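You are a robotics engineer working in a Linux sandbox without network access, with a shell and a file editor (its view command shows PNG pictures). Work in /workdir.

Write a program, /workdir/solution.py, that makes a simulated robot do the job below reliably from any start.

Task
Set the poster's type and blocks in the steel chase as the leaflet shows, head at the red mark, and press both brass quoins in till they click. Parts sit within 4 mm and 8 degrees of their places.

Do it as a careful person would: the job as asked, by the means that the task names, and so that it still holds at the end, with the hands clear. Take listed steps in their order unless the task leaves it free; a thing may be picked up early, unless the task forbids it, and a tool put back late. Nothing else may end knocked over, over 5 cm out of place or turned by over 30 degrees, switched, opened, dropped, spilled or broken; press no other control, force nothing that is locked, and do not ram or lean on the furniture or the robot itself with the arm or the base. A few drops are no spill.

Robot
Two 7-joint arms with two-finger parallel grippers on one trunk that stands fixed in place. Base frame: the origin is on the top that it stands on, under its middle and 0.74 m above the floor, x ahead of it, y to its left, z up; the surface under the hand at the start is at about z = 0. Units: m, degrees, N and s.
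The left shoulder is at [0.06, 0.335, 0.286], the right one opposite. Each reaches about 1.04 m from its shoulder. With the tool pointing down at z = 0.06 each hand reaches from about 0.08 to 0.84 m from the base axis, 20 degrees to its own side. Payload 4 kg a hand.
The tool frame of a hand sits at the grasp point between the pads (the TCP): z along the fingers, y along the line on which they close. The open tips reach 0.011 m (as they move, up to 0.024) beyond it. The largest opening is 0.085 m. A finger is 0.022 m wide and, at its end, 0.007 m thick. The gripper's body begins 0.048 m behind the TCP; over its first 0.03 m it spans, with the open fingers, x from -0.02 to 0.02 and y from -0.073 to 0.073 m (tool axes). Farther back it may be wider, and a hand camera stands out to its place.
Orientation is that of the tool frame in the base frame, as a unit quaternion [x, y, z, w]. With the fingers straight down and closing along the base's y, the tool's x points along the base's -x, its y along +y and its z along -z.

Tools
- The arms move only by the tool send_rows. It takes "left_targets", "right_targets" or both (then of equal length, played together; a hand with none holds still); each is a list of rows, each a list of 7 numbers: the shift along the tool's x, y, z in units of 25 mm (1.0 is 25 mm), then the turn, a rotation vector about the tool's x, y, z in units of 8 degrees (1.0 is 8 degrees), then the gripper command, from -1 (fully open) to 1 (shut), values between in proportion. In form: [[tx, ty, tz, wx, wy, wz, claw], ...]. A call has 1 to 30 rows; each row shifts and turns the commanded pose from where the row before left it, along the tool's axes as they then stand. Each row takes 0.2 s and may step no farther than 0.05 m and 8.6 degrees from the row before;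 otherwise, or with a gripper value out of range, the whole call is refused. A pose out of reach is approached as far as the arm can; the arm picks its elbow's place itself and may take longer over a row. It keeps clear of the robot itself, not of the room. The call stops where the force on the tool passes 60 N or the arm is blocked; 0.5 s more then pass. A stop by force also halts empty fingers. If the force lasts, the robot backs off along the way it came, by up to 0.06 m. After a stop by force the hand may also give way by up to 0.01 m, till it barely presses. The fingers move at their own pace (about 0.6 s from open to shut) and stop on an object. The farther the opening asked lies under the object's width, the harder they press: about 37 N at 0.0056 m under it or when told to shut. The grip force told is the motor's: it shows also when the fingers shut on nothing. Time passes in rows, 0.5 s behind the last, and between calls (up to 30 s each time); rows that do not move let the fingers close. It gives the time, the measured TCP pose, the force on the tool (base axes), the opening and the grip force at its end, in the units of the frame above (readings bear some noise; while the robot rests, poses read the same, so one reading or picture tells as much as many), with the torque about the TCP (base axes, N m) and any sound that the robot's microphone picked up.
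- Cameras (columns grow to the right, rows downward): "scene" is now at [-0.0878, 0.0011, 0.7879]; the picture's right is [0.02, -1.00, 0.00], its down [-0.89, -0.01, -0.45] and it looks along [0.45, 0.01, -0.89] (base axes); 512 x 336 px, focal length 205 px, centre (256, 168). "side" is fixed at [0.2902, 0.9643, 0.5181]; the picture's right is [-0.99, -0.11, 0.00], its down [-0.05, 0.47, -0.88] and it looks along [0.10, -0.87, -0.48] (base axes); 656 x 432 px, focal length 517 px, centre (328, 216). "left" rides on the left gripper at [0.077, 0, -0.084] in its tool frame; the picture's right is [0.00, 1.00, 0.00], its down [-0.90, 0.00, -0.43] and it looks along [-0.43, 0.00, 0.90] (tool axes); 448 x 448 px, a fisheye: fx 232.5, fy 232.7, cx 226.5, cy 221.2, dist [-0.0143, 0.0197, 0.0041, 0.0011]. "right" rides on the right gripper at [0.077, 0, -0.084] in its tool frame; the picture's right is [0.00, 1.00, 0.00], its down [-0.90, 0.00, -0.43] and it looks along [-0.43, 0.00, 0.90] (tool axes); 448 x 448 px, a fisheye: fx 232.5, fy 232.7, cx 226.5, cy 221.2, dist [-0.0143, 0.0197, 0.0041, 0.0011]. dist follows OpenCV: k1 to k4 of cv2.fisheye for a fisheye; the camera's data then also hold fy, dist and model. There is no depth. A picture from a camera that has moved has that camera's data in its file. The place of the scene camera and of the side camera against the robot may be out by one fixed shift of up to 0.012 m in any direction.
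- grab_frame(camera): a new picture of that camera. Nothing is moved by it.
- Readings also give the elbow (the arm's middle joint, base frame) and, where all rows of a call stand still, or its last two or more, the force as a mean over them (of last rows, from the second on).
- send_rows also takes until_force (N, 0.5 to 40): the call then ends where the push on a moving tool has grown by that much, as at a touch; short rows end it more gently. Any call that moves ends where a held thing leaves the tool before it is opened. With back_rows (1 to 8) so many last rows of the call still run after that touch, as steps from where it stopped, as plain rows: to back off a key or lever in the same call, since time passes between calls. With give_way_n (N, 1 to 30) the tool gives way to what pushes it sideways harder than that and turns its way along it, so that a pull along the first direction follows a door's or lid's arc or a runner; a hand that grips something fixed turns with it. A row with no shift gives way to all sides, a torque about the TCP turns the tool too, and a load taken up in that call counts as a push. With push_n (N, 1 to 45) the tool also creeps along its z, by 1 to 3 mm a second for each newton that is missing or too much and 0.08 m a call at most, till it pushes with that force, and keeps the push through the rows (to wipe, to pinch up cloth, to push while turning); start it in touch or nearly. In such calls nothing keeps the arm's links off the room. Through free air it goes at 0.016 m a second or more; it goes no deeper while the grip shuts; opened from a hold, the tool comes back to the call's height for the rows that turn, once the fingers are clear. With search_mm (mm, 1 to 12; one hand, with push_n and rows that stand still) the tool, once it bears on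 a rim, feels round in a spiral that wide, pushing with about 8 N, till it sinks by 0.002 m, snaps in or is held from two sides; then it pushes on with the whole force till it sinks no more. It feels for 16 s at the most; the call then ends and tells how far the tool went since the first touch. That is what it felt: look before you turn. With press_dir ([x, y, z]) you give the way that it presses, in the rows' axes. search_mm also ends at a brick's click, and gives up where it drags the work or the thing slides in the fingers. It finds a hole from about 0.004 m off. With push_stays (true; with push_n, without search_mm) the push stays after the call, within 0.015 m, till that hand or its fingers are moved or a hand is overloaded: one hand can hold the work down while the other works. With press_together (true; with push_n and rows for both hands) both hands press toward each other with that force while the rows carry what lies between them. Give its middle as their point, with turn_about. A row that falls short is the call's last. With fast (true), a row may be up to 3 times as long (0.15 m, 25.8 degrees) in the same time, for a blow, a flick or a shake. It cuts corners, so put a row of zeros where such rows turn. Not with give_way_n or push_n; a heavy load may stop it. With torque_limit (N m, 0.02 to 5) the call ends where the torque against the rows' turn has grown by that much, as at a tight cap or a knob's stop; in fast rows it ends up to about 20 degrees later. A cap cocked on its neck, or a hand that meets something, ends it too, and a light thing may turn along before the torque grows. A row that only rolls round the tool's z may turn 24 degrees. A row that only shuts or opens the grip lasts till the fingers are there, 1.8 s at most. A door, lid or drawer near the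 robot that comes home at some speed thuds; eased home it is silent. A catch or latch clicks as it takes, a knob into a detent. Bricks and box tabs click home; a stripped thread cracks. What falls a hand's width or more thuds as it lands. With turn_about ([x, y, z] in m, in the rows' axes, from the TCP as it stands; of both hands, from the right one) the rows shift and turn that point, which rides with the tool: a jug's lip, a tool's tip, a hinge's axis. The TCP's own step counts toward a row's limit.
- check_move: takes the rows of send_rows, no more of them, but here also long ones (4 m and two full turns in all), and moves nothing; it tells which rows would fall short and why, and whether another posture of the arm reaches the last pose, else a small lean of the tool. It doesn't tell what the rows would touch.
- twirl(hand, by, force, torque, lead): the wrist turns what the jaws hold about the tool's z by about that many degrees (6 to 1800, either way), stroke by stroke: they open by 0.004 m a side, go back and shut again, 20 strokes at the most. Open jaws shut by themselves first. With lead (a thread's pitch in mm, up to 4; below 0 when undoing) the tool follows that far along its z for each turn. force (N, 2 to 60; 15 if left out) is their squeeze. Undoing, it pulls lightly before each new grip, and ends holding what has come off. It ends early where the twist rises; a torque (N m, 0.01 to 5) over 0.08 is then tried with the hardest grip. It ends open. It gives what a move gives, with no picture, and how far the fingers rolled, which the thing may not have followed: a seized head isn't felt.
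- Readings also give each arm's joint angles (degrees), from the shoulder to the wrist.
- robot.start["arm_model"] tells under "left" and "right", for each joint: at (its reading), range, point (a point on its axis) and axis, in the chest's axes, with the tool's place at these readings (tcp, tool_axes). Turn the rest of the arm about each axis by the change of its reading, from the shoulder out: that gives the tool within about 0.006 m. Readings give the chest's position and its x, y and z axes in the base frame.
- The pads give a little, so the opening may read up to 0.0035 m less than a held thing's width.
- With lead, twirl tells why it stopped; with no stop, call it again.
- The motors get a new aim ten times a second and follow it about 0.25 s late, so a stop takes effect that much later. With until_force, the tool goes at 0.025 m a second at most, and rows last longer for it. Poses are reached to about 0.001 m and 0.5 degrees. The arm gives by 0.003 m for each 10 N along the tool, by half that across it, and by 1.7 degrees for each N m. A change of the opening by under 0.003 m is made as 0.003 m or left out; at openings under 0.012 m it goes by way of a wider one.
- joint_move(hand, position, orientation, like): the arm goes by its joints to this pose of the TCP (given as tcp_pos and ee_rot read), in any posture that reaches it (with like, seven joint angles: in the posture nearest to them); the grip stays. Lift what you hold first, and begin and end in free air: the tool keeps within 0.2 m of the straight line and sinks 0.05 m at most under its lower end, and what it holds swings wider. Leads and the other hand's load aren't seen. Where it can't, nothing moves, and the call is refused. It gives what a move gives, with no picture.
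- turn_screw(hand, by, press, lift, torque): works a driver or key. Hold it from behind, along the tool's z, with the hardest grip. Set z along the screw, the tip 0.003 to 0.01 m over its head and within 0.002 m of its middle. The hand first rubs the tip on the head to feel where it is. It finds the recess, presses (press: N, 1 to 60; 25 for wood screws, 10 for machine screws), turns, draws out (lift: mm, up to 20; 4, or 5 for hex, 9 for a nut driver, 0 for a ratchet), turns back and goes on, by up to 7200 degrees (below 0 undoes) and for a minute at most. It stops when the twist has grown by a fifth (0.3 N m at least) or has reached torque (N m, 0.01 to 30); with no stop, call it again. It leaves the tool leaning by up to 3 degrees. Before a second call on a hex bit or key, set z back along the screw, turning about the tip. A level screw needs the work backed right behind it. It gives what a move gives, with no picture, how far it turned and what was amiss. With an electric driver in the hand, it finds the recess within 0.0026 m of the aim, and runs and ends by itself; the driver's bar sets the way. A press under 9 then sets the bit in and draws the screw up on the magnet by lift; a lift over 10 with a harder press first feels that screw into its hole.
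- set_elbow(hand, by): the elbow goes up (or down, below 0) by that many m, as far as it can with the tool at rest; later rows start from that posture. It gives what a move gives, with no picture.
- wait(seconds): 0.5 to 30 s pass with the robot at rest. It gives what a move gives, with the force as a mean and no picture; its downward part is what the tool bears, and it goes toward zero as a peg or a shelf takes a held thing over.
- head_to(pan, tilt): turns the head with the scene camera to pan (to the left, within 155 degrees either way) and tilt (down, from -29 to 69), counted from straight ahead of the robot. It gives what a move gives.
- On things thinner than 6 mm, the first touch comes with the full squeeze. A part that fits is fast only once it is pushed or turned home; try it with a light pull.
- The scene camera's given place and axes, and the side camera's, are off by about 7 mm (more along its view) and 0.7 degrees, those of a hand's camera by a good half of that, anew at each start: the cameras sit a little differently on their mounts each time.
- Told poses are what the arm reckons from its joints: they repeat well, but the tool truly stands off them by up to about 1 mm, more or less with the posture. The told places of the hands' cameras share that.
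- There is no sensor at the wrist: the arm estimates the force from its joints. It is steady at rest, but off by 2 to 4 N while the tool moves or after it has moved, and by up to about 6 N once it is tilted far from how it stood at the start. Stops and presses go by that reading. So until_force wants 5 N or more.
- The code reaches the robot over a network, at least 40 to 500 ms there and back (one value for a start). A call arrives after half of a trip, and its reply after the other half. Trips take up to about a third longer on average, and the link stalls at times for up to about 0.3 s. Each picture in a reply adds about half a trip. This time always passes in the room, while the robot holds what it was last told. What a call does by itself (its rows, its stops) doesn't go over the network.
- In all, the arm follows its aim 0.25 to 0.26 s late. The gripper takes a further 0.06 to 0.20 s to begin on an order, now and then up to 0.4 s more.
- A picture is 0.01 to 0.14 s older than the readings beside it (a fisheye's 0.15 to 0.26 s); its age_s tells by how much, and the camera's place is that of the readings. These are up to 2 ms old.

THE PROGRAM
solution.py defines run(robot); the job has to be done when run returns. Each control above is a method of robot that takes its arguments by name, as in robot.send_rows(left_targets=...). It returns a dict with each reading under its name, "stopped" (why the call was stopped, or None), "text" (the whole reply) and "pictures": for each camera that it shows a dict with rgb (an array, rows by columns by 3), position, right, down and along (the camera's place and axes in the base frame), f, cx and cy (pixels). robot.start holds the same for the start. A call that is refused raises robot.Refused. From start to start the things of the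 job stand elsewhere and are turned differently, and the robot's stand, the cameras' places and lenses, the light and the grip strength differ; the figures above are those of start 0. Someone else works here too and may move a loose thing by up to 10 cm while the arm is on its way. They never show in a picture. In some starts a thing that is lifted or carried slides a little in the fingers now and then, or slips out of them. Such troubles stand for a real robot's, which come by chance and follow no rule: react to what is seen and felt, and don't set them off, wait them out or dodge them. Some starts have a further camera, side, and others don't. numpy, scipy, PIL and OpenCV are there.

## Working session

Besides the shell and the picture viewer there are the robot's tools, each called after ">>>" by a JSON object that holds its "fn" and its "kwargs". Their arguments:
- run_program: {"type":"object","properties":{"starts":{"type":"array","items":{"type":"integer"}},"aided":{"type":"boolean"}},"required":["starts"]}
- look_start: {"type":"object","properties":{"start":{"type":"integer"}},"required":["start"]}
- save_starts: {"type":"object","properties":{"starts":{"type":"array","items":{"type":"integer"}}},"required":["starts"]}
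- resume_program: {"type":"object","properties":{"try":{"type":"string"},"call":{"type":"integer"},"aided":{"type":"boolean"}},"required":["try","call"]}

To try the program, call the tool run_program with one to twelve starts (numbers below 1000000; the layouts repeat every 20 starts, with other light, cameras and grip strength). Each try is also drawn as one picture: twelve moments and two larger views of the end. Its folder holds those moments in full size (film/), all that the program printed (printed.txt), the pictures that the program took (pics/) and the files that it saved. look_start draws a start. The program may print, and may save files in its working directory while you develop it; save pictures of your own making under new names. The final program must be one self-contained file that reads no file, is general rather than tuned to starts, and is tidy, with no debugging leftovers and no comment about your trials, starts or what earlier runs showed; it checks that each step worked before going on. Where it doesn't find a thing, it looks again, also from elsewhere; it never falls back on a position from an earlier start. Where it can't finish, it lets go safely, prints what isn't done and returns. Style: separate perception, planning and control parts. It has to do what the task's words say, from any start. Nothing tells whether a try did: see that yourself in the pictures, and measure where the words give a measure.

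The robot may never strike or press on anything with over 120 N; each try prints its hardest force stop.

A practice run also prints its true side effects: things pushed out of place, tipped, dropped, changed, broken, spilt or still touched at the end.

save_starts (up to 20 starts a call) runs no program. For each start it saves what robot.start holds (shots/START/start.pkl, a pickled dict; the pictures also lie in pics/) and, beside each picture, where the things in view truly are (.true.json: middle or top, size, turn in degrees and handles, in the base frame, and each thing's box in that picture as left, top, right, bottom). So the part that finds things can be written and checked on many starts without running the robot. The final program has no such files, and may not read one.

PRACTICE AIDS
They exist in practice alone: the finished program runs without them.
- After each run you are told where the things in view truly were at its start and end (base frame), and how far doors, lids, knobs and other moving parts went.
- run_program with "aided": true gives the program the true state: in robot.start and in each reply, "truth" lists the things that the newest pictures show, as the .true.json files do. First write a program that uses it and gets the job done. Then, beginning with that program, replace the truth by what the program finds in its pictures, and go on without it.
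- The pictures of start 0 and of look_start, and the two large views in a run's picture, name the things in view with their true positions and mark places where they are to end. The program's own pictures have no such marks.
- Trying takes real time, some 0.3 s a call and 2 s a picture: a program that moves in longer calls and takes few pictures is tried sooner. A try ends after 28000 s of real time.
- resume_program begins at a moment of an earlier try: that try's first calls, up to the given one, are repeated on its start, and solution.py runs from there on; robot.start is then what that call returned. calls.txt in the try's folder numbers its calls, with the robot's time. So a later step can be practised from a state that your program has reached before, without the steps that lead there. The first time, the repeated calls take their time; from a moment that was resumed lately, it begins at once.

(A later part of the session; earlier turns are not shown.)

```bash
cd /workdir && cat src/h_job.py
```

```text
MOST_STEPS, MOST_STEPS_A_PART = 220, 30

# Where along its gap, and with how many newtons, a quoin is pressed in turn.
QUOIN_PRESSES = (0, 32), (2, 34), (-2, 34), (0, 45), (2.5, 45), (-2.5, 45), (4.5, 40), (-4.5, 40)


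class Compositor:
    """Does the job part by part, looking at the outcome of each step."""

    def __init__(self, robot):
        self.rig = Rig(robot)
        self.planner = Planner(self.rig.arms)
        self.arm, self.bench = self.rig.arms[0], None
        self.steps, self.searched, self.glimpses = 0, None, {}
        self.efforts, self.pushed = Counter(), Counter()

    # ---- Getting about ----

    def travel(self, end, load=None):
        if self.arm.twisted and load is None:
            with contextlib.suppress(Setback):
                self.arm.untwist()
        self.arm.raise_elbow()
        for way in itertools.islice(self.planner.ways(self.arm, end, load), 12):
            if self.arm.can_follow(way):
                return self.arm.must_follow(way + [end])
        raise NoWay("there is no clear way")

    def park(self):
        try:
            self.travel(self.arm.rest)
        except NoWay:
            self.arm.untwist()
        self.arm.parked = True

    def use(self, arm):
        if arm is not self.arm and not self.arm.parked:
            self.park()
        self.arm, arm.parked = arm, False

    # ---- Looking ----

    def views_from(self, stations):
        """A picture from over each (point, height, wrist roll) that the arm can get to."""
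        views, self.arm.asked_opening = [], WIDE_OPEN
        for point, height, roll in stations:
            for tool in itertools.islice(self.planner.viewpoints(self.arm, point, height, roll), 0, 12, 4):
                try:
                    self.travel(tool)
                except Setback:
                    continue
                views.append(self.arm.view())
                break
        return views

    def sweep_side(self, chase):
        side = np.sign(self.arm.reach.shoulder[1])
        stations = (-130, 150, 50), (80, 170, 30), (80, 310, 0), (-130, 290, 0), (-110, 430, -30), (80, 450, -60)
        return self.views_from([(chase[:3, 3] + (x, side * y, 0), 285, side * roll) for x, y, roll in stations])

    def find_chase(self):
        for pan in (None, 30, -30, 0):
            if pan is not None:
                self.rig.call("head_to", pan=pan, tilt=58)
            chase, match = spot_chase(self.rig.head_view())
            if match > 0.7:
                return chase
            for arm in self.rig.arms:
                self.use(arm)
            self.park()
        raise Setback("the chase is not to be seen")

    def learn_camera(self, chase):
        """Calibrates the working hand's camera at the chase; returns the chase's pose and the pictures."""
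        arm, side = self.arm, np.sign(self.arm.reach.shoulder[1])
        for higher in (0, 25, 50):
            views = self.views_from([(chase[:3, 3], height + higher, side * roll)
                                     for height, roll in ((250, -110), (165, -40), (210, 50))])
            if len(views) > 1:
                seen, match = spot_chase(views[0])
                chase = calibrate(arm.camera, views, seen if match > 0.7 else chase)
                arm.camera.wood = wood_colour(views, chase)
                if all(edge_support(CHASE, chase, [view])[0] > 0.55 for view in views):
                    return chase, views
        raise Setback("the chase is not made out from close by")

    def get_bearings(self):
        """Learns both hand cameras and finds the chase and all the parts."""
        chase, views = self.find_chase(), []
        for arm in self.rig.arms[::-1]:
            self.use(arm)
            chase, close = self.learn_camera(chase)
            views += close + self.sweep_side(chase)
        self.bench = self.planner.bench = Bench(chase, views)
        self.bench.add(find_parts(self.bench.missing(), views, self.bench.things()))

    def check_chase(self, views, held=None):
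        """Whether the chase is about where it was; if not, finds it again from higher up."""
        if self.bench.follow_chase(views, held):
            return True
        self.arm.follow(straight(self.arm.aim, shift(z=max(220 - self.arm.aim[2, 3], 10)) @ self.arm.aim))
        view = self.arm.view()
        guesses = (snap_chase(guess, view) for guess in (self.bench.chase, spot_chase(view)[0]))
        self.bench.follow_chase([view], guess=max(guesses, key=lambda guess: edge_support(CHASE, guess, [view])[0]))
        return False

    def search_near(self, point):
        """Looks from three sides and finds the loose parts round the point afresh."""
        bench, roll = self.bench, np.clip(self.arm.roll, -90, 90)
        ways = apply(turn(47 * self.steps * Z), [(50, 0, 0), (-35, 55, 0), (-35, -55, 0)])
        views = self.views_from([(point + way, 215, roll) for way in ways])
        self.searched = self.steps
        if len(views) < 2:
            return
        if level_distance(point, bench.chase[:3, 3]) < 160:
            self.check_chase(views)
        bench.find_afresh(views, point)

    def search_everywhere(self):
        bench, views = self.bench, []
        middle = bench.chase @ turn(47 * self.steps * Z) @ shift(25)
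        for arm in sorted(self.rig.arms, key=lambda arm: arm.parked):
            self.use(arm)
            views += self.views_from([(middle[:3, 3], 260, 0)]) + self.sweep_side(middle)
        bench.find_afresh(views)

    def look_at(self, part, views):
        """Checks the part in the pictures; if it is gone, searches round its place and returns None."""
        if self.bench.over_chase(part) and not self.check_chase(views):
            return None
        seen = self.bench.recheck(part, views)
        if not seen:
            self.search_near(part.frame[:3, 3])
        return seen

    def inspect(self, slot):
        """Looks at the part in this slot from the head's side and from the foot's."""
        bench, views = self.bench, []
        middle = shift(*bench.placed[slot].frame[:3, 3]) @ pose(bench.chase[:3, :3])
        arm, tools = self.planner.handiest([middle @ shift(0, aside, 68) @ DOWN for aside in (25, -35)])
        self.use(arm)
        arm.asked_opening = WIDE_OPEN
        for tool in tools:
            self.travel(tool)
            views.append(arm.view())
        seen = self.look_at(bench.unplace(slot), views)
        if seen and lies_near(misfit(seen, slot, bench.chase)):
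            bench.place(seen, slot)

    def proofread(self):
        """Looks over the whole forme; returns the slots whose parts are not seen in their places."""
        bench, roll, faulty = self.bench, np.clip(self.arm.roll, -90, 90), []
        points = apply(bench.chase, [(0, -75, 0), (-35, 30, 0), (35, 30, 0)])
        views = self.views_from([(point, 175, roll) for point in points])
        if not views or not bench.follow_chase(views):
            return SLOTS
        for slot, part in bench.placed.items():
            seen = examine(slot.shape, part.frame, views, bench.things(part), (2, 2, 1, 1, 1, 3))
            if seen.quality < 0.5 or not within_tolerance(misfit(seen, slot, bench.chase)):
                faulty.append(slot)
        return faulty

    # ---- Handling one part ----

    def pick(self, move):
        arm, grasp = self.arm, move.frame @ move.hold
        if apart(arm.aim, grasp)[1] > 15:
            self.travel(grasp @ shift(z=-HOVER))
        if arm.creep([grasp @ shift(z=-22), grasp]) and apart(arm.tool, grasp)[0] > 2.5:
            raise Setback("the fingers met something")
        arm.grip(0)
        self.bench.forget(move.part)
        if not -4.5 < arm.opening - move.width < 2 + move.part.shape.relief * abs(move.hold[2, 1]):
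            raise Setback("the grip is not as wide as the part")

    def carry(self, move, goal):
        """Brings the part over the goal; returns how it then sits in the fingers, and the picture."""
        shape, arm = move.part.shape, self.arm
        self.travel(settled(shape, goal, CARRY_HEIGHT) @ move.hold, shape.bulk.at(inverse(move.hold)))
        view = arm.view()
        if not arm.holding:
            raise Setback("the part slipped out")
        return find_in_hand(shape, move.hold, view), view

    def let_go(self, move, wider, ground):
        """Opens the fingers and draws the hand back; returns the part as it should now lie."""
        arm, shape = self.arm, move.part.shape
        frame = settled(shape, levelled(shape, arm.tool @ inverse(move.hold)), ground)
        arm.grip(move.width + wider)
        arm.move_to(arm.aim @ shift(z=-25), 13)
        return self.bench.grounded(Sighting(0, shape, frame))

    def put_down(self, move, slot):
        """Sets the held part down at its goal, which is chosen anew if the part has swung in the fingers."""
        hold, _ = self.carry(move, move.goal)
        if hold is not None and apart(hold, move.hold)[1] > 6:
            move = self.planner.rerouted(move, hold, slot)
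            self.carry(move, move.goal)
        elif hold is not None:
            move = move._replace(hold=hold)
        self.arm.move_to(shift(z=25) @ move.goal @ move.hold)
        self.arm.creep([move.goal @ move.hold])
        self.bench.add([self.let_go(move, 10, BOARD_TOP)])

    def press_in(self, seat, hold):
        """Presses the held quoin down till it clicks, trying harder and a little to either side if it does not."""
        arm = self.arm
        for along, force in QUOIN_PRESSES:
            if not self.rig.clicked:
                arm.creep([seat @ shift(along, -0.6, height) @ hold for height in (4.5, 1)])
            if not arm.holding:
                raise Setback("the quoin slipped out")
            arm.press(force)
            if self.rig.clicked:
                break
            arm.creep([shift(z=4.5) @ arm.aim])
        return self.rig.clicked

    def enter(self, move, slot, release, trial):
        """Takes the held part along its way into the chase; returns whether it got there."""
        arm, bench, seat = self.arm, self.bench, self.bench.chase @ shift(*slot.place)
        jutting = [misfit(bench.placed[each], each, bench.chase)[0] for each in bench.placed if each.line == slot.line]
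        room = SIDE_ROOM + max(jutting + [0]) + trial
        way = [seat @ step @ move.hold for step in entry(slot, *release, room, trial)]
        arm.move_to(shift(z=8) @ way[0])
        if arm.creep(way) and apart(arm.tool, way[-1])[0] > 3.5:
            return False
        return self.press_in(seat, move.hold) if slot.shape.is_quoin else True

    def set_in(self, move, slot):
        """Sets the held part down in the chase or, if it will not go in, on a free spot."""
        bench, planner, shape = self.bench, self.planner, slot.shape
        release = planner.release_point(slot, move.hold, move.width)
        for trial in range(3):
            hold, view = self.carry(move, bench.chase @ shift(*slot.place) @ entry(slot, *(release or (0, 0)))[0])
            move = move if hold is None else move._replace(hold=hold)
            release = planner.release_point(slot, move.hold, move.width)
            if not release or hold is None:
                break
            held = shape.bulk.at(self.arm.tool @ inverse(hold))
            if self.check_chase([view], held) and self.enter(move, slot, release, trial):
                part = self.let_go(move, LET_GO, bench.chase[2, 3])
                return bench.place(part._replace(quality=float(shape.is_quoin)), slot)
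        else:
            bench.doubt_last_line()
        move = planner.with_goal(move, np.eye(4), slot, planner.resting_spots(move.part, slot, move.arm))
        if move.goal is None:
            raise Setback("there is no free spot")
        return self.put_down(move, slot)

    def push_home(self, slot):
        bench, part = self.bench, self.bench.placed[slot]
        self.pushed[slot] += 1
        for stroke in self.planner.pushes(part, slot) or []:
            arm, (start, end) = self.planner.handiest(stroke)
            self.use(arm)
            arm.grip(0)
            self.travel(shift(z=14) @ start)
            arm.creep([start, end])
            moved = apart(arm.tool, end)[0] < 7
            bench.placed[slot] = Sighting(0, slot.shape, bench.chase @ shift(*slot.place) if moved else part.frame)
            away = shift(*3 * unit((start - end)[:3, 3])) @ arm.aim
            arm.must_follow([away] + straight(away, shift(z=25) @ away))

    def drag_clear(self, part):
        options = self.planner.drag(part)[:5]
        if options:
            arm, start, way = options[self.steps % len(options)]
            self.use(arm)
            arm.grip(0)
            self.travel(start @ shift(z=-15))
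            arm.creep([start])
            arm.press(7, straight(arm.aim, shift(*way) @ arm.aim, 2))
            arm.move_to(arm.aim @ shift(z=-25))
        self.search_near(part.frame[:3, 3])

    def fetch(self, slot, parts, wanted=True):
        """Takes one of the parts into the slot, or a stage nearer to it."""
        move = self.planner.next_move(parts, slot, wanted)
        if not move and self.searched != self.steps - 1:
            return self.search_near(parts[0].frame[:3, 3])
        tries = self.planner.count_try(move) if move else 0
        if tries % 4 == 0 or (tries == 1 and move.cost > CHANCY):
            return self.drag_clear(move.part if move else parts[0])
        self.use(move.arm)
        self.arm.asked_opening = move.opening
        self.travel(self.planner.lookout(move))
        views = [self.arm.view()] + self.glimpses.get(self.steps - 1, [])
        part = self.look_at(move.part, views)
        frames = [frame for frame in equal_poses(part) if apart(frame, move.frame)[1] < 15] if part else []
        if not frames:
            self.glimpses = {self.steps: views} if part else {}
            return None
        move = move._replace(part=part, frame=levelled(part.shape, frames[0]))
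        self.rig.clicked, self.pushed[slot] = False, 0
        self.pick(move)
        return self.set_in(move, slot) if move.goal is None else self.put_down(move, slot)

    # ---- The job ----

    def is_done(self, slot):
        part = self.bench and self.bench.placed.get(slot)
        return bool(part and part.quality) and (
            slot.shape.is_quoin or is_home(misfit(part, slot, self.bench.chase), self.pushed[slot]))

    def advance(self, slot):
        """Takes the one step that brings this slot nearer to being filled."""
        bench = self.bench
        if slot in bench.placed and self.pushed[slot] > 4:
            return self.fetch(slot, [bench.unplace(slot)])
        if slot in bench.placed:
            part = bench.placed[slot]
            released = not self.pushed[slot] and not is_home(misfit(part, slot, bench.chase), 0)
            return self.push_home(slot) if part.quality or released else self.inspect(slot)
        strays = [part for part in bench.loose if bench.over_chase(part)]
        parts = [part for part in strays or bench.loose if part.shape is slot.shape]
        for part in parts:
            if lies_near(misfit(part, slot, bench.chase)) and (
                    self.rig.clicked if slot.shape.is_quoin else self.planner.pushes(part, slot)):
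                return bench.place(part, slot)
        if parts:
            return self.fetch(slot, parts)
        if strays:
            return self.fetch(next(each for each in SLOTS if each.shape is strays[0].shape), strays[:1], False)
        return self.search_everywhere()

    def let_go_safely(self):
        """Lowers anything held till it rests, opens the fingers and lifts the hand."""
        arm = self.arm
        if arm.holding:
            arm.creep([shift(z=min(tip_reach(arm.opening) + 8 - arm.aim[2, 3], 0)) @ arm.aim])
        arm.grip(min(arm.opening + 8, WIDE_OPEN))
        arm.follow(straight(arm.aim, shift(z=40) @ arm.aim))

    def open_slots(self):
        return [slot for slot in SLOTS if not self.is_done(slot)]

    def set_forme(self):
        upset = None
        for self.steps in range(MOST_STEPS):
            slot = next(iter(self.open_slots()), None)
            if slot is None:
                return
            self.efforts[slot] += 1
            if self.efforts[slot] > MOST_STEPS_A_PART:
                raise Setback(f"the {slot.shape.name} would not go in")
            try:
                if upset is None:
                    self.advance(slot)
                else:
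                    where, upset = upset, None
                    self.search_near(where)
            except Setback as setback:
                print(f"Trying the {slot.shape.name} again:", str(setback).split(";")[0])
                if self.arm.holding or not isinstance(setback, NoWay):
                    upset = self.arm.tool[:3, 3]
                    self.let_go_safely()
        raise Setback("too many steps have gone wrong")

    def withdraw(self):
        try:
            self.let_go_safely()
            self.park()
        except Setback as setback:
            print("The hand could not be parked:", setback)


def run(robot):
    compositor = Compositor(robot)
    try:
        compositor.get_bearings()
        compositor.set_forme()
        amiss = compositor.proofread()
    except Setback as setback:
        print("Stopped:", setback)
        amiss = compositor.open_slots()
    finally:
        compositor.withdraw()
    if amiss:
        print("Not seen in place:", ", ".join(slot.shape.name for slot in amiss))
    else:
        print("The forme is set and both quoins have clicked.")
```

>>> {"fn": "run_program", "kwargs": {"starts": [207,208,209,210,211,212,213]}}

```text
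start 207: the program ran to its end; ended at 821 s after 585 calls; force stops 0; side effects: none; picture: runs/035_start207/film.png
truly, at the start (base frame, m): steel chase middle [0.385, -0.137, 0.014], turned -87.0 degrees; wood letter p middle [0.381, 0.089, 0.018], turned -40.0 degrees; wood letter r middle [0.291, 0.133, 0.018], turned 3.0 degrees; wood letter i middle [0.239, 0.203, 0.018], turned -121.0 degrees; wood letter n middle [0.465, 0.105, 0.018], turned -97.0 degrees; wood letter t middle [0.514, 0.325, 0.017], turned -58.0 degrees; long spacing stick middle [0.48, -0.33, 0.013], turned -89.0 degrees; fern picture block middle [0.289, -0.323, 0.018], turned 178.0 degrees; short spacing stick middle [0.343, -0.551, 0.013], turned -146.0 degrees; fish picture block middle [0.28, -0.405, 0.018], turned -87.0 degrees; long spacing stick middle [0.422, -0.33, 0.013], turned -92.0 degrees; star ornament middle [0.568, 0.203, 0.012], turned 33.0 degrees; wood letter s middle [0.228, 0.023, 0.018], turned 9.0 degrees; wood letter a middle [0.449, 0.039, 0.018], turned -113.0 degrees; wood letter l middle [0.37, 0.03, 0.018], turned -93.0 degrees; wood letter e middle [0.37, 0.18, 0.018], turned -99.0 degrees
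truly, at the end (base frame, m): steel chase middle [0.385, -0.137, 0.014], turned -87.0 degrees; wood letter p middle [0.467, -0.195, 0.022], turned -87.0 degrees; wood letter r middle [0.465, -0.161, 0.022], turned -87.0 degrees; wood letter i middle [0.463, -0.134, 0.022], turned -87.0 degrees; wood letter n middle [0.462, -0.105, 0.022], turned -87.0 degrees; wood letter t middle [0.46, -0.069, 0.022], turned -87.0 degrees; long spacing stick middle [0.436, -0.135, 0.017], turned -87.0 degrees; fern picture block middle [0.405, -0.178, 0.022], turned -87.0 degrees; short spacing stick middle [0.402, -0.135, 0.017], turned -87.0 degrees; fish picture block middle [0.4, -0.091, 0.022], turned -87.0 degrees; long spacing stick middle [0.368, -0.137, 0.017], turned -87.0 degrees; star ornament middle [0.345, -0.208, 0.022], turned -87.0 degrees; wood letter s middle [0.344, -0.182, 0.022], turned 93.0 degrees; wood letter a middle [0.342, -0.15, 0.022], turned -87.0 degrees; wood letter l middle [0.34, -0.119, 0.022], turned -87.0 degrees; wood letter e middle [0.339, -0.093, 0.022], turned -87.0 degrees
The forme is set and both quoins have clicked.

start 208: the program ran to its end; ended at 1050 s after 617 calls; force stops 0; side effects: none; picture: runs/035_start208/film.png
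truly, at the start (base frame, m): steel chase middle [0.37, 0.08, 0.014], turned -90.0 degrees; wood letter p middle [0.37, 0.305, 0.018], turned -84.0 degrees; wood letter r middle [0.204, 0.376, 0.015], turned 25.0 degrees; wood letter i middle [0.275, 0.418, 0.018], turned -23.0 degrees; wood letter n middle [0.465, 0.305, 0.018], turned -97.0 degrees; wood letter t middle [0.564, 0.477, 0.012], turned 20.0 degrees; long spacing stick middle [0.501, -0.104, 0.013], turned 86.0 degrees; fern picture block middle [0.272, -0.074, 0.018], turned 33.0 degrees; short spacing stick middle [0.389, -0.349, 0.013], turned 30.0 degrees; fish picture block middle [0.256, -0.196, 0.018], turned -177.0 degrees; long spacing stick middle [0.422, -0.13, 0.013], turned -92.0 degrees; star ornament middle [0.411, 0.517, 0.018], turned -18.0 degrees; wood letter s middle [0.23, 0.24, 0.018], turned -78.0 degrees; wood letter a middle [0.465, 0.23, 0.018], turned -86.0 degrees; wood letter l middle [0.37, 0.23, 0.018], turned -93.0 degrees; wood letter e middle [0.422, 0.396, 0.018], turned -103.0 degrees
truly, at the end (base frame, m): steel chase middle [0.37, 0.08, 0.014], turned -90.0 degrees; wood letter p middle [0.449, 0.018, 0.022], turned -90.0 degrees; wood letter r middle [0.449, 0.052, 0.022], turned -90.0 degrees; wood letter i middle [0.449, 0.079, 0.022], turned -90.0 degrees; wood letter n middle [0.449, 0.108, 0.022], turned -90.0 degrees; wood letter t middle [0.449, 0.144, 0.022], turned -90.0 degrees; long spacing stick middle [0.422, 0.081, 0.017], turned 90.0 degrees; fern picture block middle [0.388, 0.037, 0.022], turned -90.0 degrees; short spacing stick middle [0.388, 0.081, 0.017], turned 90.0 degrees; fish picture block middle [0.388, 0.125, 0.022], turned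 -90.0 degrees; long spacing stick middle [0.299, 0.08, 0.017], turned -90.0 degrees; star ornament middle [0.326, 0.15, 0.022], turned -90.0 degrees; wood letter s middle [0.326, 0.037, 0.022], turned -90.0 degrees; wood letter a middle [0.326, 0.07, 0.022], turned -90.0 degrees; wood letter l middle [0.326, 0.101, 0.022], turned -90.0 degrees; wood letter e middle [0.326, 0.126, 0.022], turned -90.0 degrees
The forme is set and both quoins have clicked.

start 209: the program ran to its end; ended at 914 s after 628 calls; force stops 0; side effects: none; picture: runs/035_start209/film.png
truly, at the start (base frame, m): steel chase middle [0.37, 0.08, 0.014], turned -90.0 degrees; wood letter p middle [0.37, 0.305, 0.018], turned -84.0 degrees; wood letter r middle [0.255, 0.297, 0.018], turned -12.0 degrees; wood letter i middle [0.281, 0.424, 0.018], turned -7.0 degrees; wood letter n middle [0.465, 0.305, 0.018], turned -97.0 degrees; wood letter t middle [0.49, 0.528, 0.016], turned 124.0 degrees; long spacing stick middle [0.508, -0.076, 0.013], turned -91.0 degrees; fern picture block middle [0.235, -0.096, 0.018], turned -161.0 degrees; short spacing stick middle [0.483, -0.245, 0.013], turned -161.0 degrees; fish picture block middle [0.209, -0.254, 0.016], turned -77.0 degrees; long spacing stick middle [0.422, -0.13, 0.013], turned -92.0 degrees; star ornament middle [0.58, 0.442, 0.012], turned -98.0 degrees; wood letter s middle [0.117, 0.205, 0.012], turned 90.0 degrees; wood letter a middle [0.465, 0.23, 0.018], turned -86.0 degrees; wood letter l middle [0.393, 0.218, 0.018], turned 102.0 degrees; wood letter e middle [0.397, 0.403, 0.018], turned -38.0 degrees
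truly, at the end (base frame, m): steel chase middle [0.371, 0.081, 0.014], turned -90.0 degrees; wood letter p middle [0.449, 0.018, 0.022], turned -90.0 degrees; wood letter r middle [0.449, 0.052, 0.022], turned -90.0 degrees; wood letter i middle [0.449, 0.079, 0.022], turned -90.0 degrees; wood letter n middle [0.449, 0.108, 0.022], turned -90.0 degrees; wood letter t middle [0.449, 0.144, 0.022], turned -90.0 degrees; long spacing stick middle [0.3, 0.08, 0.017], turned -90.0 degrees; fern picture block middle [0.388, 0.037, 0.022], turned -90.0 degrees; short spacing stick middle [0.388, 0.082, 0.017], turned -90.0 degrees; fish picture block middle [0.388, 0.125, 0.022], turned -90.0 degrees; long spacing stick middle [0.422, 0.081, 0.017], turned -90.0 degrees; star ornament middle [0.327, 0.014, 0.022], turned -90.0 degrees; wood letter s middle [0.327, 0.038, 0.022], turned 90.0 degrees; wood letter a middle [0.327, 0.07, 0.022], turned -90.0 degrees; wood letter l middle [0.327, 0.101, 0.022], turned -90.0 degrees; wood letter e middle [0.327, 0.127, 0.022], turned -90.0 degrees
Trying the fish block again: stopped in row 13 (right hand): the held thing left the tool
Trying the quoin again: stopped in row 4 (right hand): the held thing left the tool
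The forme is set and both quoins have clicked.

start 210: the program ran to its end; ended at 899 s after 586 calls; force stops 0; side effects: none; picture: runs/035_start210/film.png
truly, at the start (base frame, m): steel chase middle [0.32, -0.07, 0.014], turned -90.0 degrees; wood letter p middle [0.32, 0.155, 0.018], turned -84.0 degrees; wood letter r middle [0.251, 0.176, 0.018], turned 111.0 degrees; wood letter i middle [0.297, 0.281, 0.018], turned -135.0 degrees; wood letter n middle [0.415, 0.155, 0.018], turned -97.0 degrees; wood letter t middle [0.426, 0.339, 0.018], turned -130.0 degrees; long spacing stick middle [0.43, -0.28, 0.013], turned -89.0 degrees; fern picture block middle [0.202, -0.219, 0.018], turned -115.0 degrees; short spacing stick middle [0.16, -0.396, 0.011], turned -40.0 degrees; fish picture block middle [0.251, -0.363, 0.018], turned -119.0 degrees; long spacing stick middle [0.372, -0.28, 0.013], turned -92.0 degrees; star ornament middle [0.365, 0.298, 0.018], turned -158.0 degrees; wood letter s middle [0.138, 0.088, 0.012], turned 95.0 degrees; wood letter a middle [0.415, 0.08, 0.018], turned -86.0 degrees; wood letter l middle [0.343, 0.093, 0.018], turned -36.0 degrees; wood letter e middle [0.367, 0.233, 0.018], turned -38.0 degrees
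truly, at the end (base frame, m): steel chase middle [0.32, -0.069, 0.014], turned -90.0 degrees; wood letter p middle [0.398, -0.132, 0.022], turned -90.0 degrees; wood letter r middle [0.398, -0.098, 0.022], turned -90.0 degrees; wood letter i middle [0.398, -0.071, 0.022], turned -90.0 degrees; wood letter n middle [0.399, -0.042, 0.022], turned -90.0 degrees; wood letter t middle [0.399, -0.006, 0.022], turned -90.0 degrees; long spacing stick middle [0.371, -0.069, 0.017], turned -90.0 degrees; fern picture block middle [0.337, -0.113, 0.022], turned -90.0 degrees; short spacing stick middle [0.337, -0.068, 0.017], turned 90.0 degrees; fish picture block middle [0.338, -0.025, 0.022], turned -90.0 degrees; long spacing stick middle [0.249, -0.07, 0.017], turned -90.0 degrees; star ornament middle [0.276, -0.137, 0.022], turned -90.0 degrees; wood letter s middle [0.276, -0.112, 0.022], turned 90.0 degrees; wood letter a middle [0.276, -0.08, 0.022], turned -90.0 degrees; wood letter l middle [0.276, -0.049, 0.022], turned -90.0 degrees; wood letter e middle [0.276, -0.023, 0.022], turned -90.0 degrees
Trying the letter A again: stopped in row 4 (left hand): the held thing left the tool
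Not seen in place: star ornament

start 211: the program ran to its end; ended at 1291 s after 898 calls; force stops 0; side effects: none; picture: runs/035_start211/film.png
truly, at the start (base frame, m): steel chase middle [0.37, -0.12, 0.014], turned -90.0 degrees; wood letter p middle [0.387, 0.092, 0.018], turned 50.0 degrees; wood letter r middle [0.32, 0.107, 0.018], turned 64.0 degrees; wood letter i middle [0.351, 0.252, 0.018], turned -43.0 degrees; wood letter n middle [0.485, 0.078, 0.018], turned -173.0 degrees; wood letter t middle [0.487, 0.342, 0.015], turned 137.0 degrees; long spacing stick middle [0.501, -0.34, 0.013], turned 76.0 degrees; fern picture block middle [0.218, -0.278, 0.018], turned 2.0 degrees; short spacing stick middle [0.252, -0.547, 0.013], turned 176.0 degrees; fish picture block middle [0.243, -0.412, 0.018], turned 172.0 degrees; long spacing stick middle [0.422, -0.33, 0.013], turned -92.0 degrees; star ornament middle [0.558, 0.149, 0.012], turned -137.0 degrees; wood letter s middle [0.296, 0.036, 0.018], turned -161.0 degrees; wood letter a middle [0.476, 0.015, 0.018], turned -27.0 degrees; wood letter l middle [0.37, 0.03, 0.018], turned -93.0 degrees; wood letter e middle [0.411, 0.159, 0.018], turned 9.0 degrees
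truly, at the end (base frame, m): steel chase middle [0.371, -0.12, 0.014], turned -90.0 degrees; wood letter p middle [0.449, -0.183, 0.022], turned -90.0 degrees; wood letter r middle [0.449, -0.148, 0.022], turned -90.0 degrees; wood letter i middle [0.449, -0.121, 0.022], turned -90.0 degrees; wood letter n middle [0.449, -0.092, 0.022], turned 90.0 degrees; wood letter t middle [0.449, -0.056, 0.022], turned -90.0 degrees; long spacing stick middle [0.354, -0.12, 0.017], turned 90.0 degrees; fern picture block middle [0.388, -0.164, 0.022], turned -90.0 degrees; short spacing stick middle [0.388, -0.119, 0.017], turned -90.0 degrees; fish picture block middle [0.388, -0.076, 0.022], turned -90.0 degrees; long spacing stick middle [0.422, -0.119, 0.017], turned -90.0 degrees; star ornament middle [0.327, -0.19, 0.022], turned -90.0 degrees; wood letter s middle [0.326, -0.164, 0.022], turned 90.0 degrees; wood letter a middle [0.327, -0.131, 0.022], turned -90.0 degrees; wood letter l middle [0.327, -0.1, 0.022], turned -90.0 degrees; wood letter e middle [0.327, -0.074, 0.022], turned -90.0 degrees
The forme is set and both quoins have clicked.

start 212: the program ran to its end; ended at 1059 s after 671 calls; force stops 0; side effects: none; picture: runs/035_start212/film.png
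truly, at the start (base frame, m): steel chase middle [0.32, -0.07, 0.014], turned -90.0 degrees; wood letter p middle [0.358, 0.144, 0.018], turned 169.0 degrees; wood letter r middle [0.259, 0.146, 0.018], turned -157.0 degrees; wood letter i middle [0.186, 0.243, 0.018], turned 107.0 degrees; wood letter n middle [0.415, 0.155, 0.018], turned -97.0 degrees; wood letter t middle [0.465, 0.314, 0.018], turned 148.0 degrees; long spacing stick middle [0.43, -0.28, 0.013], turned -89.0 degrees; fern picture block middle [0.18, -0.222, 0.018], turned 90.0 degrees; short spacing stick middle [0.313, -0.384, 0.013], turned 98.0 degrees; fish picture block middle [0.199, -0.428, 0.018], turned -127.0 degrees; long spacing stick middle [0.372, -0.28, 0.013], turned -92.0 degrees; star ornament middle [0.326, 0.301, 0.018], turned -101.0 degrees; wood letter s middle [0.093, 0.08, 0.012], turned -113.0 degrees; wood letter a middle [0.397, 0.062, 0.018], turned 179.0 degrees; wood letter l middle [0.32, 0.08, 0.018], turned -93.0 degrees; wood letter e middle [0.359, 0.225, 0.018], turned 171.0 degrees
truly, at the end (base frame, m): steel chase middle [0.32, -0.069, 0.014], turned -90.0 degrees; wood letter p middle [0.399, -0.132, 0.022], turned -90.0 degrees; wood letter r middle [0.399, -0.098, 0.022], turned -90.0 degrees; wood letter i middle [0.399, -0.071, 0.022], turned -90.0 degrees; wood letter n middle [0.399, -0.042, 0.022], turned -90.0 degrees; wood letter t middle [0.399, -0.006, 0.022], turned -90.0 degrees; long spacing stick middle [0.372, -0.069, 0.017], turned -90.0 degrees; fern picture block middle [0.338, -0.112, 0.022], turned -90.0 degrees; short spacing stick middle [0.338, -0.068, 0.017], turned 90.0 degrees; fish picture block middle [0.338, -0.025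, 0.022], turned -90.0 degrees; long spacing stick middle [0.249, -0.069, 0.017], turned -90.0 degrees; star ornament middle [0.276, 0.001, 0.022], turned -90.0 degrees; wood letter s middle [0.276, -0.112, 0.022], turned -91.0 degrees; wood letter a middle [0.277, -0.08, 0.022], turned -91.0 degrees; wood letter l middle [0.276, -0.049, 0.022], turned -90.0 degrees; wood letter e middle [0.276, -0.023, 0.022], turned -90.0 degrees
Trying the letter E again: stopped in row 7 (right hand): the held thing left the tool
Trying the quoin again: stopped in row 9 (right hand): the held thing left the tool
The forme is set and both quoins have clicked.

start 213: the program ran to its end; ended at 71 s after 37 calls; force stops 0; side effects: none; picture: runs/035_start213/film.png
truly, at the start (base frame, m): steel chase middle [0.37, 0.03, 0.014], turned -90.0 degrees; wood letter p middle [0.37, 0.255, 0.018], turned -84.0 degrees; wood letter r middle [0.207, 0.201, 0.016], turned -41.0 degrees; wood letter i middle [0.293, 0.364, 0.018], turned -169.0 degrees; wood letter n middle [0.465, 0.255, 0.018], turned -97.0 degrees; wood letter t middle [0.443, 0.386, 0.018], turned 93.0 degrees; long spacing stick middle [0.491, -0.156, 0.013], turned 68.0 degrees; fern picture block middle [0.231, -0.158, 0.018], turned -134.0 degrees; short spacing stick middle [0.289, -0.403, 0.013], turned 19.0 degrees; fish picture block middle [0.222, -0.256, 0.018], turned 10.0 degrees; long spacing stick middle [0.422, -0.18, 0.013], turned -92.0 degrees; star ornament middle [0.539, 0.346, 0.012], turned -7.0 degrees; wood letter s middle [0.297, 0.165, 0.018], turned -166.0 degrees; wood letter a middle [0.465, 0.18, 0.018], turned -86.0 degrees; wood letter l middle [0.37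, 0.18, 0.018], turned -93.0 degrees; wood letter e middle [0.37, 0.33, 0.018], turned -99.0 degrees
truly, at the end (base frame, m): steel chase middle [0.37, 0.03, 0.014], turned -90.0 degrees; wood letter p middle [0.37, 0.255, 0.018], turned -84.0 degrees; wood letter r middle [0.207, 0.201, 0.016], turned -41.0 degrees; wood letter i middle [0.293, 0.364, 0.018], turned -169.0 degrees; wood letter n middle [0.465, 0.255, 0.018], turned -97.0 degrees; wood letter t middle [0.443, 0.386, 0.018], turned 93.0 degrees; long spacing stick middle [0.491, -0.156, 0.013], turned 68.0 degrees; fern picture block middle [0.231, -0.158, 0.018], turned -134.0 degrees; short spacing stick middle [0.289, -0.403, 0.013], turned 19.0 degrees; fish picture block middle [0.222, -0.256, 0.018], turned 10.0 degrees; long spacing stick middle [0.422, -0.18, 0.013], turned -92.0 degrees; star ornament middle [0.539, 0.346, 0.012], turned -7.0 degrees; wood letter s middle [0.297, 0.165, 0.018], turned -166.0 degrees; wood letter a middle [0.465, 0.18, 0.018], turned -86.0 degrees; wood letter l middle [0.37, 0.18, 0.018], turned -93.0 degrees; wood letter e middle [0.37, 0.33, 0.018], turned -99.0 degrees
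Stopped: the chase is not made out from close by
Not seen in place: letter T, letter N, letter I, letter R, letter P, long stick, fish block, short stick, fern block, long stick, star ornament, letter E, letter L, letter A, letter S, star ornament, long stick, quoin, quoin
```

```bash
cd /workdir && ls runs/035_start213/pics runs/035_start213; cat runs/035_start213/calls.txt | cut -c1-160; ls runs/035_start210/pics | tail -12; mkdir -p keep/213 keep/210; cp runs/035_start213/pics/* keep/213/; cp runs/035_start210/pics/* keep/210/; du -sh keep
```

```text
runs/035_start213:
calls.txt
film
film.png
pics
printed.txt
solution.py

runs/035_start213/pics:
000_left.json
000_left.png
000_right.json
000_right.png
000_scene.json
000_scene.png
000_side.json
000_side.png
001_scene.json
001_scene.png
010_right.json
010_right.png
014_right.json
014_right.png
017_right.json
017_right.png
021_right.json
021_right.png
025_right.json
025_right.png
029_right.json
029_right.png
033_right.json
033_right.png
036_right.json
036_right.png
040_right.json
040_right.png
1 0.1 s grab_frame
2 1.2 s check_move
3 6.2 s send_rows
4 11.0 s send_rows
5 11.1 s check_move
6 15.1 s send_rows
7 19.1 s send_rows
8 19.2 s grab_frame
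9 19.4 s check_move
10 22.2 s send_rows
11 22.2 s grab_frame
12 22.4 s check_move
13 25.6 s send_rows
14 25.7 s grab_frame
15 29.5 s check_move
16 34.5 s send_rows
17 34.6 s grab_frame
18 34.8 s check_move
19 37.8 s send_rows
20 37.9 s grab_frame
21 38.1 s check_move
22 41.5 s send_rows
23 41.5 s grab_frame
24 45.4 s check_move
25 50.4 s send_rows
26 50.5 s grab_frame
27 50.7 s check_move
28 53.7 s send_rows
29 53.8 s grab_frame
30 54.0 s check_move
31 57.2 s send_rows
32 57.2 s grab_frame
33 62.2 s send_rows
34 63.2 s send_rows
35 63.3 s check_move
36 67.1 s send_rows
37 70.7 s send_rows
603_right.json
603_right.png
610_right.json
610_right.png
615_right.json
615_right.png
626_right.json
626_right.png
629_right.json
629_right.png
632_right.json
632_right.png
31M	keep
```

View /workdir/runs/035_start213/film.png

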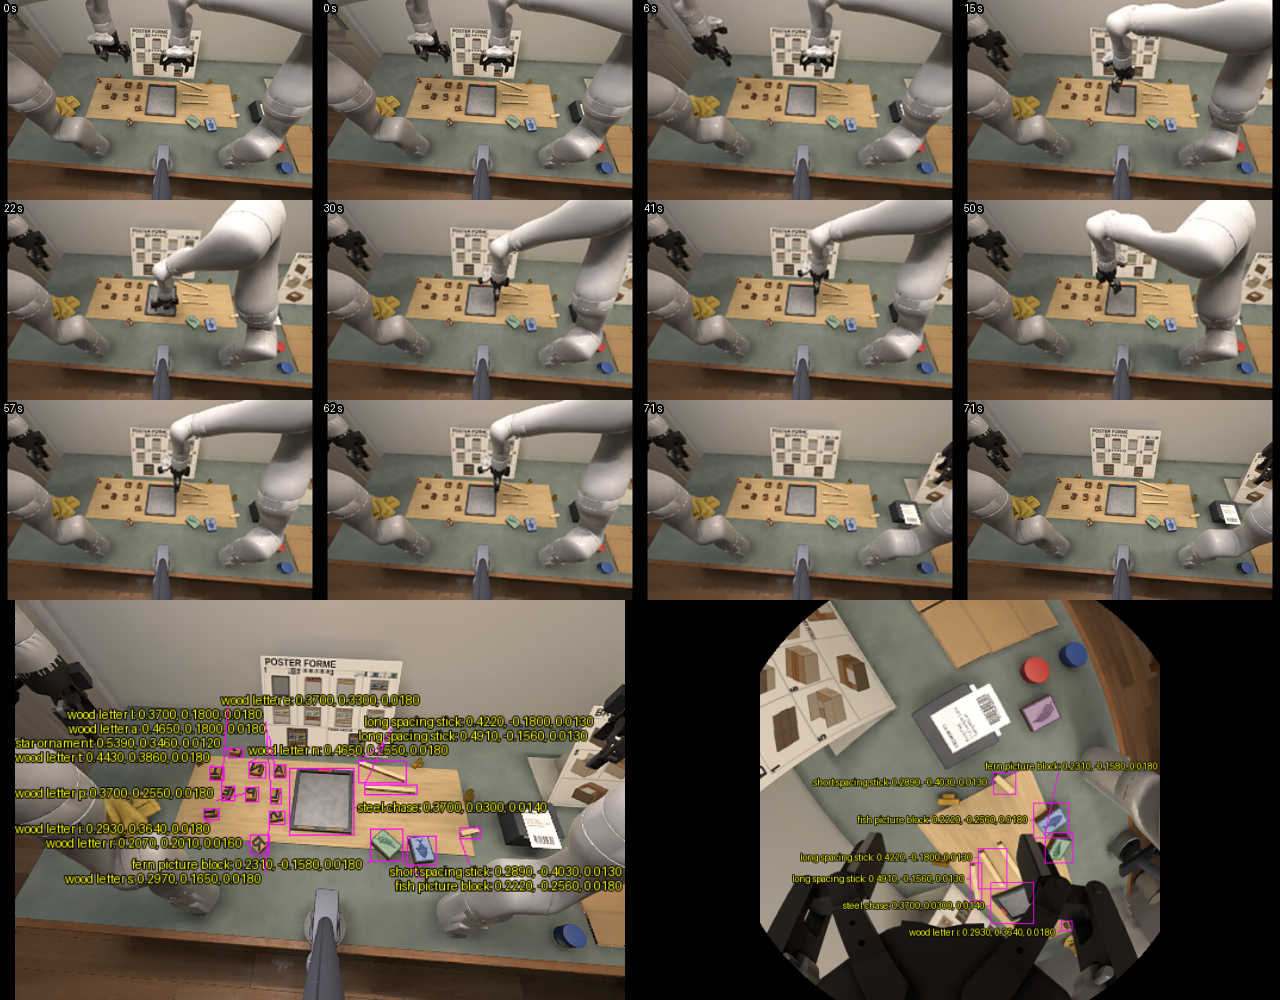

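```bash
cd /workdir && cat src/c_view.py
```

```text
# ======================================================================================
# The hand's shape
# ======================================================================================

WIDE_OPEN = 85.0
CAMERA_PLACE, CAMERA_AXIS = np.array([77.0, 0.0, -84.0]), np.array([-0.43, 0.0, 0.9])
PAD_HALF_WIDTH, PAD_THICKNESS = 11.0, 7.0


def tip_reach(opening):
    """How far the finger tips stand beyond the tool's origin."""
    return math.sqrt(57.5 ** 2 - (opening / 2 - 5.7) ** 2) - 33.0


@functools.lru_cache(maxsize=200)
def hand_body(opening):
    """The hand in the tool's frame: five boxes for each finger, the palm, then what lies behind it."""
    tip, inside = tip_reach(opening), opening / 2
    knuckle = max((58 - inside) / math.sin(math.radians(27)), 40)
    finger = Boxes.joined([
        Boxes.spanning(((-PAD_HALF_WIDTH, PAD_HALF_WIDTH), (inside, inside + PAD_THICKNESS), (tip - 38, tip)),
                       ((-8, 8), (inside + 1, inside + 14), (tip - 40, tip - 6)),
                       ((-19.5, 19.5), (inside, inside + 29), (-90, tip - 38))),
        Boxes.spanning(((-10, 10), (-8, 0), (-34, 0)), ((-19.5, 19.5), (-25, 0), (-knuckle, -34))).at(
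            shift(0, inside + 14, tip - 9.5) @ turn(27 * X))])
    return Boxes.joined([finger, finger.at(turn(180 * Z)), Boxes.spanning(
        ((-20, 20), (-60, 60), (-106, -55)), ((-38, 38), (-38, 38), (-265, -104)),
        ((-56, -30), (-18, 18), (-124, -85)), ((36, 101), (-15, 15), (-132, -83)),
        ((30, 82), (-48, 48), (-174, -140)), ((-48, 48), (-48, 48), (-360, -265)))])


# ======================================================================================
# Perception
# ======================================================================================


class Camera:
    """What is learnt about one camera: how it truly sits on its mount, and how it renders the board's wood."""

    def __init__(self):
        self.error = np.eye(4)
        self.wood = None


class View:
    """One picture, with the place it was taken from and the pixels that the robot does not cover."""

    def __init__(self, picture, camera, limbs, tool=None, opening=WIDE_OPEN):
        axes = Rotation.from_matrix(np.column_stack([picture[key] for key in ("right", "down", "along")]))
        self.told = pose(axes.as_matrix(), 1000 * np.array(picture["position"]))
        self.camera, self.tool = camera, tool
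        self.image = np.asarray(picture["rgb"], np.float32)
        self.focal = np.array([picture["f"], picture.get("fy", picture["f"])], np.float32)
        self.centre = np.array([picture["cx"], picture["cy"]], np.float32)
        self.fisheye = [float(k) for k in picture["dist"]] if picture.get("model") == "fisheye" else None
        self.open = self._open_pixels(limbs, opening)

    @property
    def frame(self):
        return self.told @ self.camera.error

    @property
    def eye(self):
        return self.frame[:3, 3]

    def lens(self, x, y, z):
        """Column and row of points given in the camera's own axes."""
        if self.fisheye:
            radius = np.sqrt(x * x + y * y) + 1e-6
            angle = np.arctan2(radius, z)
            square, (k1, k2, k3, k4) = angle * angle, self.fisheye
            scale = angle * (1 + square * (k1 + square * (k2 + square * (k3 + square * k4)))) / radius
        else:
            scale = 1 / np.maximum(z, 1)
        return self.centre[0] + self.focal[0] * x * scale, self.centre[1] + self.focal[1] * y * scale

    def project(self, points):
        return np.stack(self.lens(*np.moveaxis(apply(inverse(self.frame), points), -1, 0)), axis=-1)

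    def sample(self, pixels, image=None):
        """Interpolated values at a two-dimensional array of pixel positions."""
        return cv2.remap(self.image if image is None else image, pixels.astype(np.float32), None,
                         cv2.INTER_CUBIC, borderMode=cv2.BORDER_REPLICATE)

    def shows(self, pixels):
        cells = np.clip(np.round(pixels), 0, np.array(self.open.shape[::-1]) - 1).astype(int)
        return self.open[cells[..., 1], cells[..., 0]]

    def _open_pixels(self, limbs, opening):
        rows, columns = self.image.shape[:2]
        covered = np.full((rows, columns), 1 if self.fisheye else 0, np.uint8)
        cv2.circle(covered, (columns // 2, rows // 2), int(0.56 * columns), 0, -1)
        cv2.rectangle(covered, (0, 0), (columns - 1, rows - 1), 1, 3)
        for start, end, radius in limbs:
            for point in np.linspace(start, end, 25):
                way = point - self.eye
                if way @ self.frame[:3, 2] > max(radius, 0.3 * np.linalg.norm(way)):
                    across = unit(np.cross(way, X))
                    ring = [point + apply(turn(unit(way) * angle), radius * across) for angle in range(0, 360, 45)]
                    cv2.fillConvexPoly(covered, self.project(ring).astype(np.int32), 1)
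        if self.tool is not None:
            for box in hand_body(round(opening)).only(slice(11)).at(self.tool).points(3):
                cv2.fillConvexPoly(covered, cv2.convexHull(self.project(box).astype(np.int32)), 1)
        return cv2.dilate(covered, np.ones((5, 5), np.uint8)) == 0


# ---- Fitting a shape's edges to pictures ----

# For each edge point in sight: how far off the nearest edge in the picture is (pixels), how clear
# that edge is (0 to 1), and how its place changes as the point moves (pixels a millimetre).
Matches = namedtuple("Matches", "points miss weight slope")


def edges_in_sight(shape, frame, view, others):
    edges, eye = shape.edges(), apply(inverse(frame), view.eye)
    toward = unit(eye - edges.points)
    facing = np.stack([(toward * edges.face).sum(1), (toward * edges.other_face).sum(1)])
    most, least = facing.max(0), facing.min(0)
    chosen = np.where(edges.outer, (most > 0.15) & ((least < 0) | (least > 0.12)), (least > 0) & (most > 0.15))
    chosen &= ~shape.hides(edges.points, eye) & (np.abs((toward * edges.along).sum(1)) < 0.97)
    points = apply(frame, edges.points)
    chosen &= view.shows(view.project(points))
    if others is not None and chosen.any():
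        chosen[chosen] = ~others.hide(points[chosen] + 2 * unit(view.eye - points[chosen]), view.eye, 0.5)
    return points[chosen], edges.along[chosen] @ frame[:3, :3].T, edges.dark[chosen] @ frame[:3, :3].T


def match_edges(shape, frame, view, reach, others=None):
    points, along, dark = edges_in_sight(shape, frame, view, others)
    if not len(points):
        return Matches(points, np.zeros(0), np.zeros(0), points)
    pixels = view.project(points)
    change = view.project(points[:, None] + 0.5 * np.eye(3)) - view.project(points[:, None] - 0.5 * np.eye(3))
    tangent = unit(np.einsum("ni,nij->nj", along, change))
    normal = tangent[:, ::-1] * (-1, 1)
    slope = np.einsum("nij,nj->ni", change, normal)
    steps = np.arange(-reach - 1, reach + 1.01, 0.25)
    line = pixels[:, None] + steps[:, None] * normal[:, None]
    profile = sum(view.sample(line + side * tangent[:, None]) for side in (-1.2, 0, 1.2)) / 3
    rise = (profile[:, 4:] - profile[:, :-4]) / (profile.mean(axis=(1, 2), keepdims=True) + 25)
    strength = np.linalg.norm(rise, axis=2)
    before, here, after = strength[:, :-2], strength[:, 1:-1], strength[:, 2:]
    right_way = rise[:, 1:-1, 0] * (slope * dark).sum(1)[:, None] <= 0
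    steps = steps[3:-3]
    appeal = ((here >= before) & (here > after) & right_way) * here * np.exp(-1.4 * (steps / reach) ** 2)
    best = np.arange(len(points)), appeal.argmax(1)
    bend = np.minimum(before[best] - 2 * here[best] + after[best], -1e-9)
    miss = steps[best[1]] + np.clip(0.125 * (before[best] - after[best]) / bend, -0.25, 0.25)
    return Matches(points, miss, (appeal[best] > 0) * np.clip((here[best] - 0.035) / 0.1, 0, 1), slope)


def leverage(matches, frame):
    """How the matched edges move in the picture when they are nudged in the given frame."""
    slope, arm = matches.slope @ frame[:3, :3], apply(inverse(frame), matches.points)
    return np.hstack([slope, np.radians(np.cross(arm, slope))])


def robust_step(rows, matches, drift, slack, scale):
    """The step that best closes the misses, held back by how far the unknowns may drift."""
    rows = np.vstack(rows)
    miss, weight = (np.concatenate([getattr(each, key) for each in matches]) for key in ("miss", "weight"))
    stiffness, step = 1 / np.square(slack), np.zeros(len(drift))
    for _ in range(5):
        weighted = rows.T * (weight / (1 + ((miss - rows @ step) / scale) ** 2))
        step = np.linalg.solve(weighted @ rows + np.diag(stiffness), weighted @ miss - stiffness * drift)
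    return step


def fit_edges(shape, guess, views, slack, others=None, reaches=(4, 3, 2, 1.5)):
    """The pose near the guess at which the shape's edges lie on those in the pictures."""
    frame = guess
    for reach in reaches:
        matches = [match_edges(shape, frame, view, reach, others) for view in views]
        rows = [leverage(each, frame) for each in matches]
        frame = nudged(frame, robust_step(rows, matches, offset(guess, frame), slack, reach / 3))
    return frame


def edge_support(shape, frame, views, others=None):
    """The share of the shape's edge points in sight that the pictures bear out, and their number."""
    matches = [match_edges(shape, frame, view, 2, others) for view in views]
    found = np.concatenate([(np.abs(each.miss) < 0.9) * np.minimum(4 * each.weight, 1) for each in matches])
    return (found.mean() if len(found) else 0.0), len(found)


# ---- Finding the chase, and learning the cameras from it ----


def table_grid(cell, height):
    """Points over the table top: rows run along x and columns along y."""
    x, y = np.meshgrid(np.arange(-40, 760, cell), np.arange(-800, 800, cell), indexing="ij")
    return np.stack([x, y, np.full(x.shape, height)], axis=-1).astype(float)


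def chase_looks(image):
    """Brightness and two hues, which tell wood, steel and the red mark apart in any light."""
    red, green, blue = np.moveaxis(np.log(np.maximum(image, 0) + 12), -1, 0)
    return np.stack([0.3 * green, 1.5 * (red - green), 1.5 * (green - blue)], axis=-1).astype(np.float32)


def spot_chase(view):
    """The chase's rough pose anywhere in the view and how like it the picture is there (up to 1)."""
    cell, span = 4, 39
    grid = table_grid(cell, BOARD_TOP - CHASE.foot + CHASE.rim)
    plan = chase_looks(view.sample(view.project(grid), cv2.GaussianBlur(view.image, (0, 0), 0.6)))
    drawing = np.full((8 * span + 1, 8 * span + 1, 3), (190, 155, 105), np.float32)
    (x, y), (far_x, far_y) = CHASE.inner, CHASE.outer
    patches = [((-far_x, far_x, -far_y, far_y), (65, 62, 62)), ((-x, x, -y, y), (140, 133, 128)),
               (CHASE.head_mark, (200, 65, 55))] + [(mark, (190, 150, 70)) for mark in CHASE.quoin_marks]
    for patch, colour in patches:
        left, right, low, high = np.round(np.array(patch) + cell * span).astype(int)
        drawing[left:right, low:high] = colour
    drawing, best = chase_looks(cv2.GaussianBlur(drawing, (0, 0), 2.5)), (-1, None)
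    for yaw in range(0, 360, 5):
        warp = cv2.getRotationMatrix2D((cell * span, cell * span), yaw, 1) / cell
        template = cv2.warpAffine(drawing, warp, (2 * span + 1,) * 2, borderMode=cv2.BORDER_REPLICATE)[5:-5, 5:-5]
        _, likeness, _, (column, row) = cv2.minMaxLoc(cv2.matchTemplate(plan, template, cv2.TM_CCOEFF_NORMED))
        if likeness > best[0]:
            best = likeness, shift(*grid[row + span - 5, column + span - 5] - CHASE.rim * Z) @ turn(yaw * Z)
    return best[1], best[0]


def wood_colour(views, chase):
    """The colour of the board round the chase."""
    x, y = CHASE.outer + 22
    ring = apply(chase, bundled(outline_edges(rectangle(-x, x, -y, y), CHASE.foot, CHASE.foot, 4)).points)
    seen = [view.sample(view.project(ring[None]))[0][view.shows(view.project(ring))] for view in views]
    logs = np.log(np.maximum(np.concatenate(seen), 1))
    level = logs.mean(1, keepdims=True)
    unclipped = logs[:, 0] <= max(math.log(215), np.percentile(logs[:, 0], 15))
    red, green, blue = np.exp(np.median((logs - level)[unclipped], axis=0) + np.median(level))
    return np.array([max(red, 1.17 * green) if red > 245 else red, green, blue], np.float32)


def calibrate(camera, views, chase):
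    """Finds how a hand camera sits from its pictures of the chase and of its own open fingers.

    Returns the chase's pose."""
    pads, first = OpenPads(), views[0]
    blend = View.__new__(View)
    blend.__dict__.update(first.__dict__, image=sum(view.image for view in views) / len(views),
                          open=np.ones_like(first.open))

    def pad_match(place):
        camera.error = shift(*place)
        matches = match_edges(pads, first.tool, blend, 4)
        return (matches.weight * np.exp(-(matches.miss / 3) ** 2)).sum()

    sideways = np.arange(-6, 6.1, 1.5)
    camera.error = shift(*max(itertools.product(sideways, sideways, np.arange(-15, 15.1, 3)), key=pad_match))
    slack = np.array([3, 3, 6, 0.5, 0.5, 0.5, 30, 30, 0.5, 0.1, 0.1, 10])

    def adjust(frame, pictures, reaches):
        level = frame
        for reach in reaches:
            matches = [match_edges(pads, first.tool, blend, reach)]
            rows = [np.hstack([-leverage(matches[0], blend.frame), np.zeros((len(matches[0].miss), 6))])]
            for view in pictures:
                found = match_edges(CHASE, frame, view, reach)
                matches.append(found._replace(weight=0.2 * found.weight))
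                rows.append(np.hstack([-leverage(found, view.frame), leverage(found, frame)]))
            drift = np.concatenate([offset(np.eye(4), camera.error), offset(level, frame)])
            step = robust_step(rows, matches, drift, slack, reach / 3)
            camera.error, frame = nudged(camera.error, step[:6]), nudged(frame, step[6:])
        return frame

    adjust(chase, [], (4, 3, 2))
    return adjust(snap_chase(chase, first), views, (4, 4, 3, 3, 2, 2, 2))


def snap_chase(guess, view):
    """The chase's exact pose from a guess that may be a finger's breadth out."""
    slack = (20, 20, 0.1, 0.02, 0.02, 10)
    fits = [fit_edges(CHASE, guess @ shift(x, y), [view], slack, reaches=(8, 6, 4, 2))
            for x, y in itertools.product((-16, -8, 0, 8, 16), repeat=2)]
    return max(fits, key=lambda frame: edge_support(CHASE, frame, [view])[0])
```

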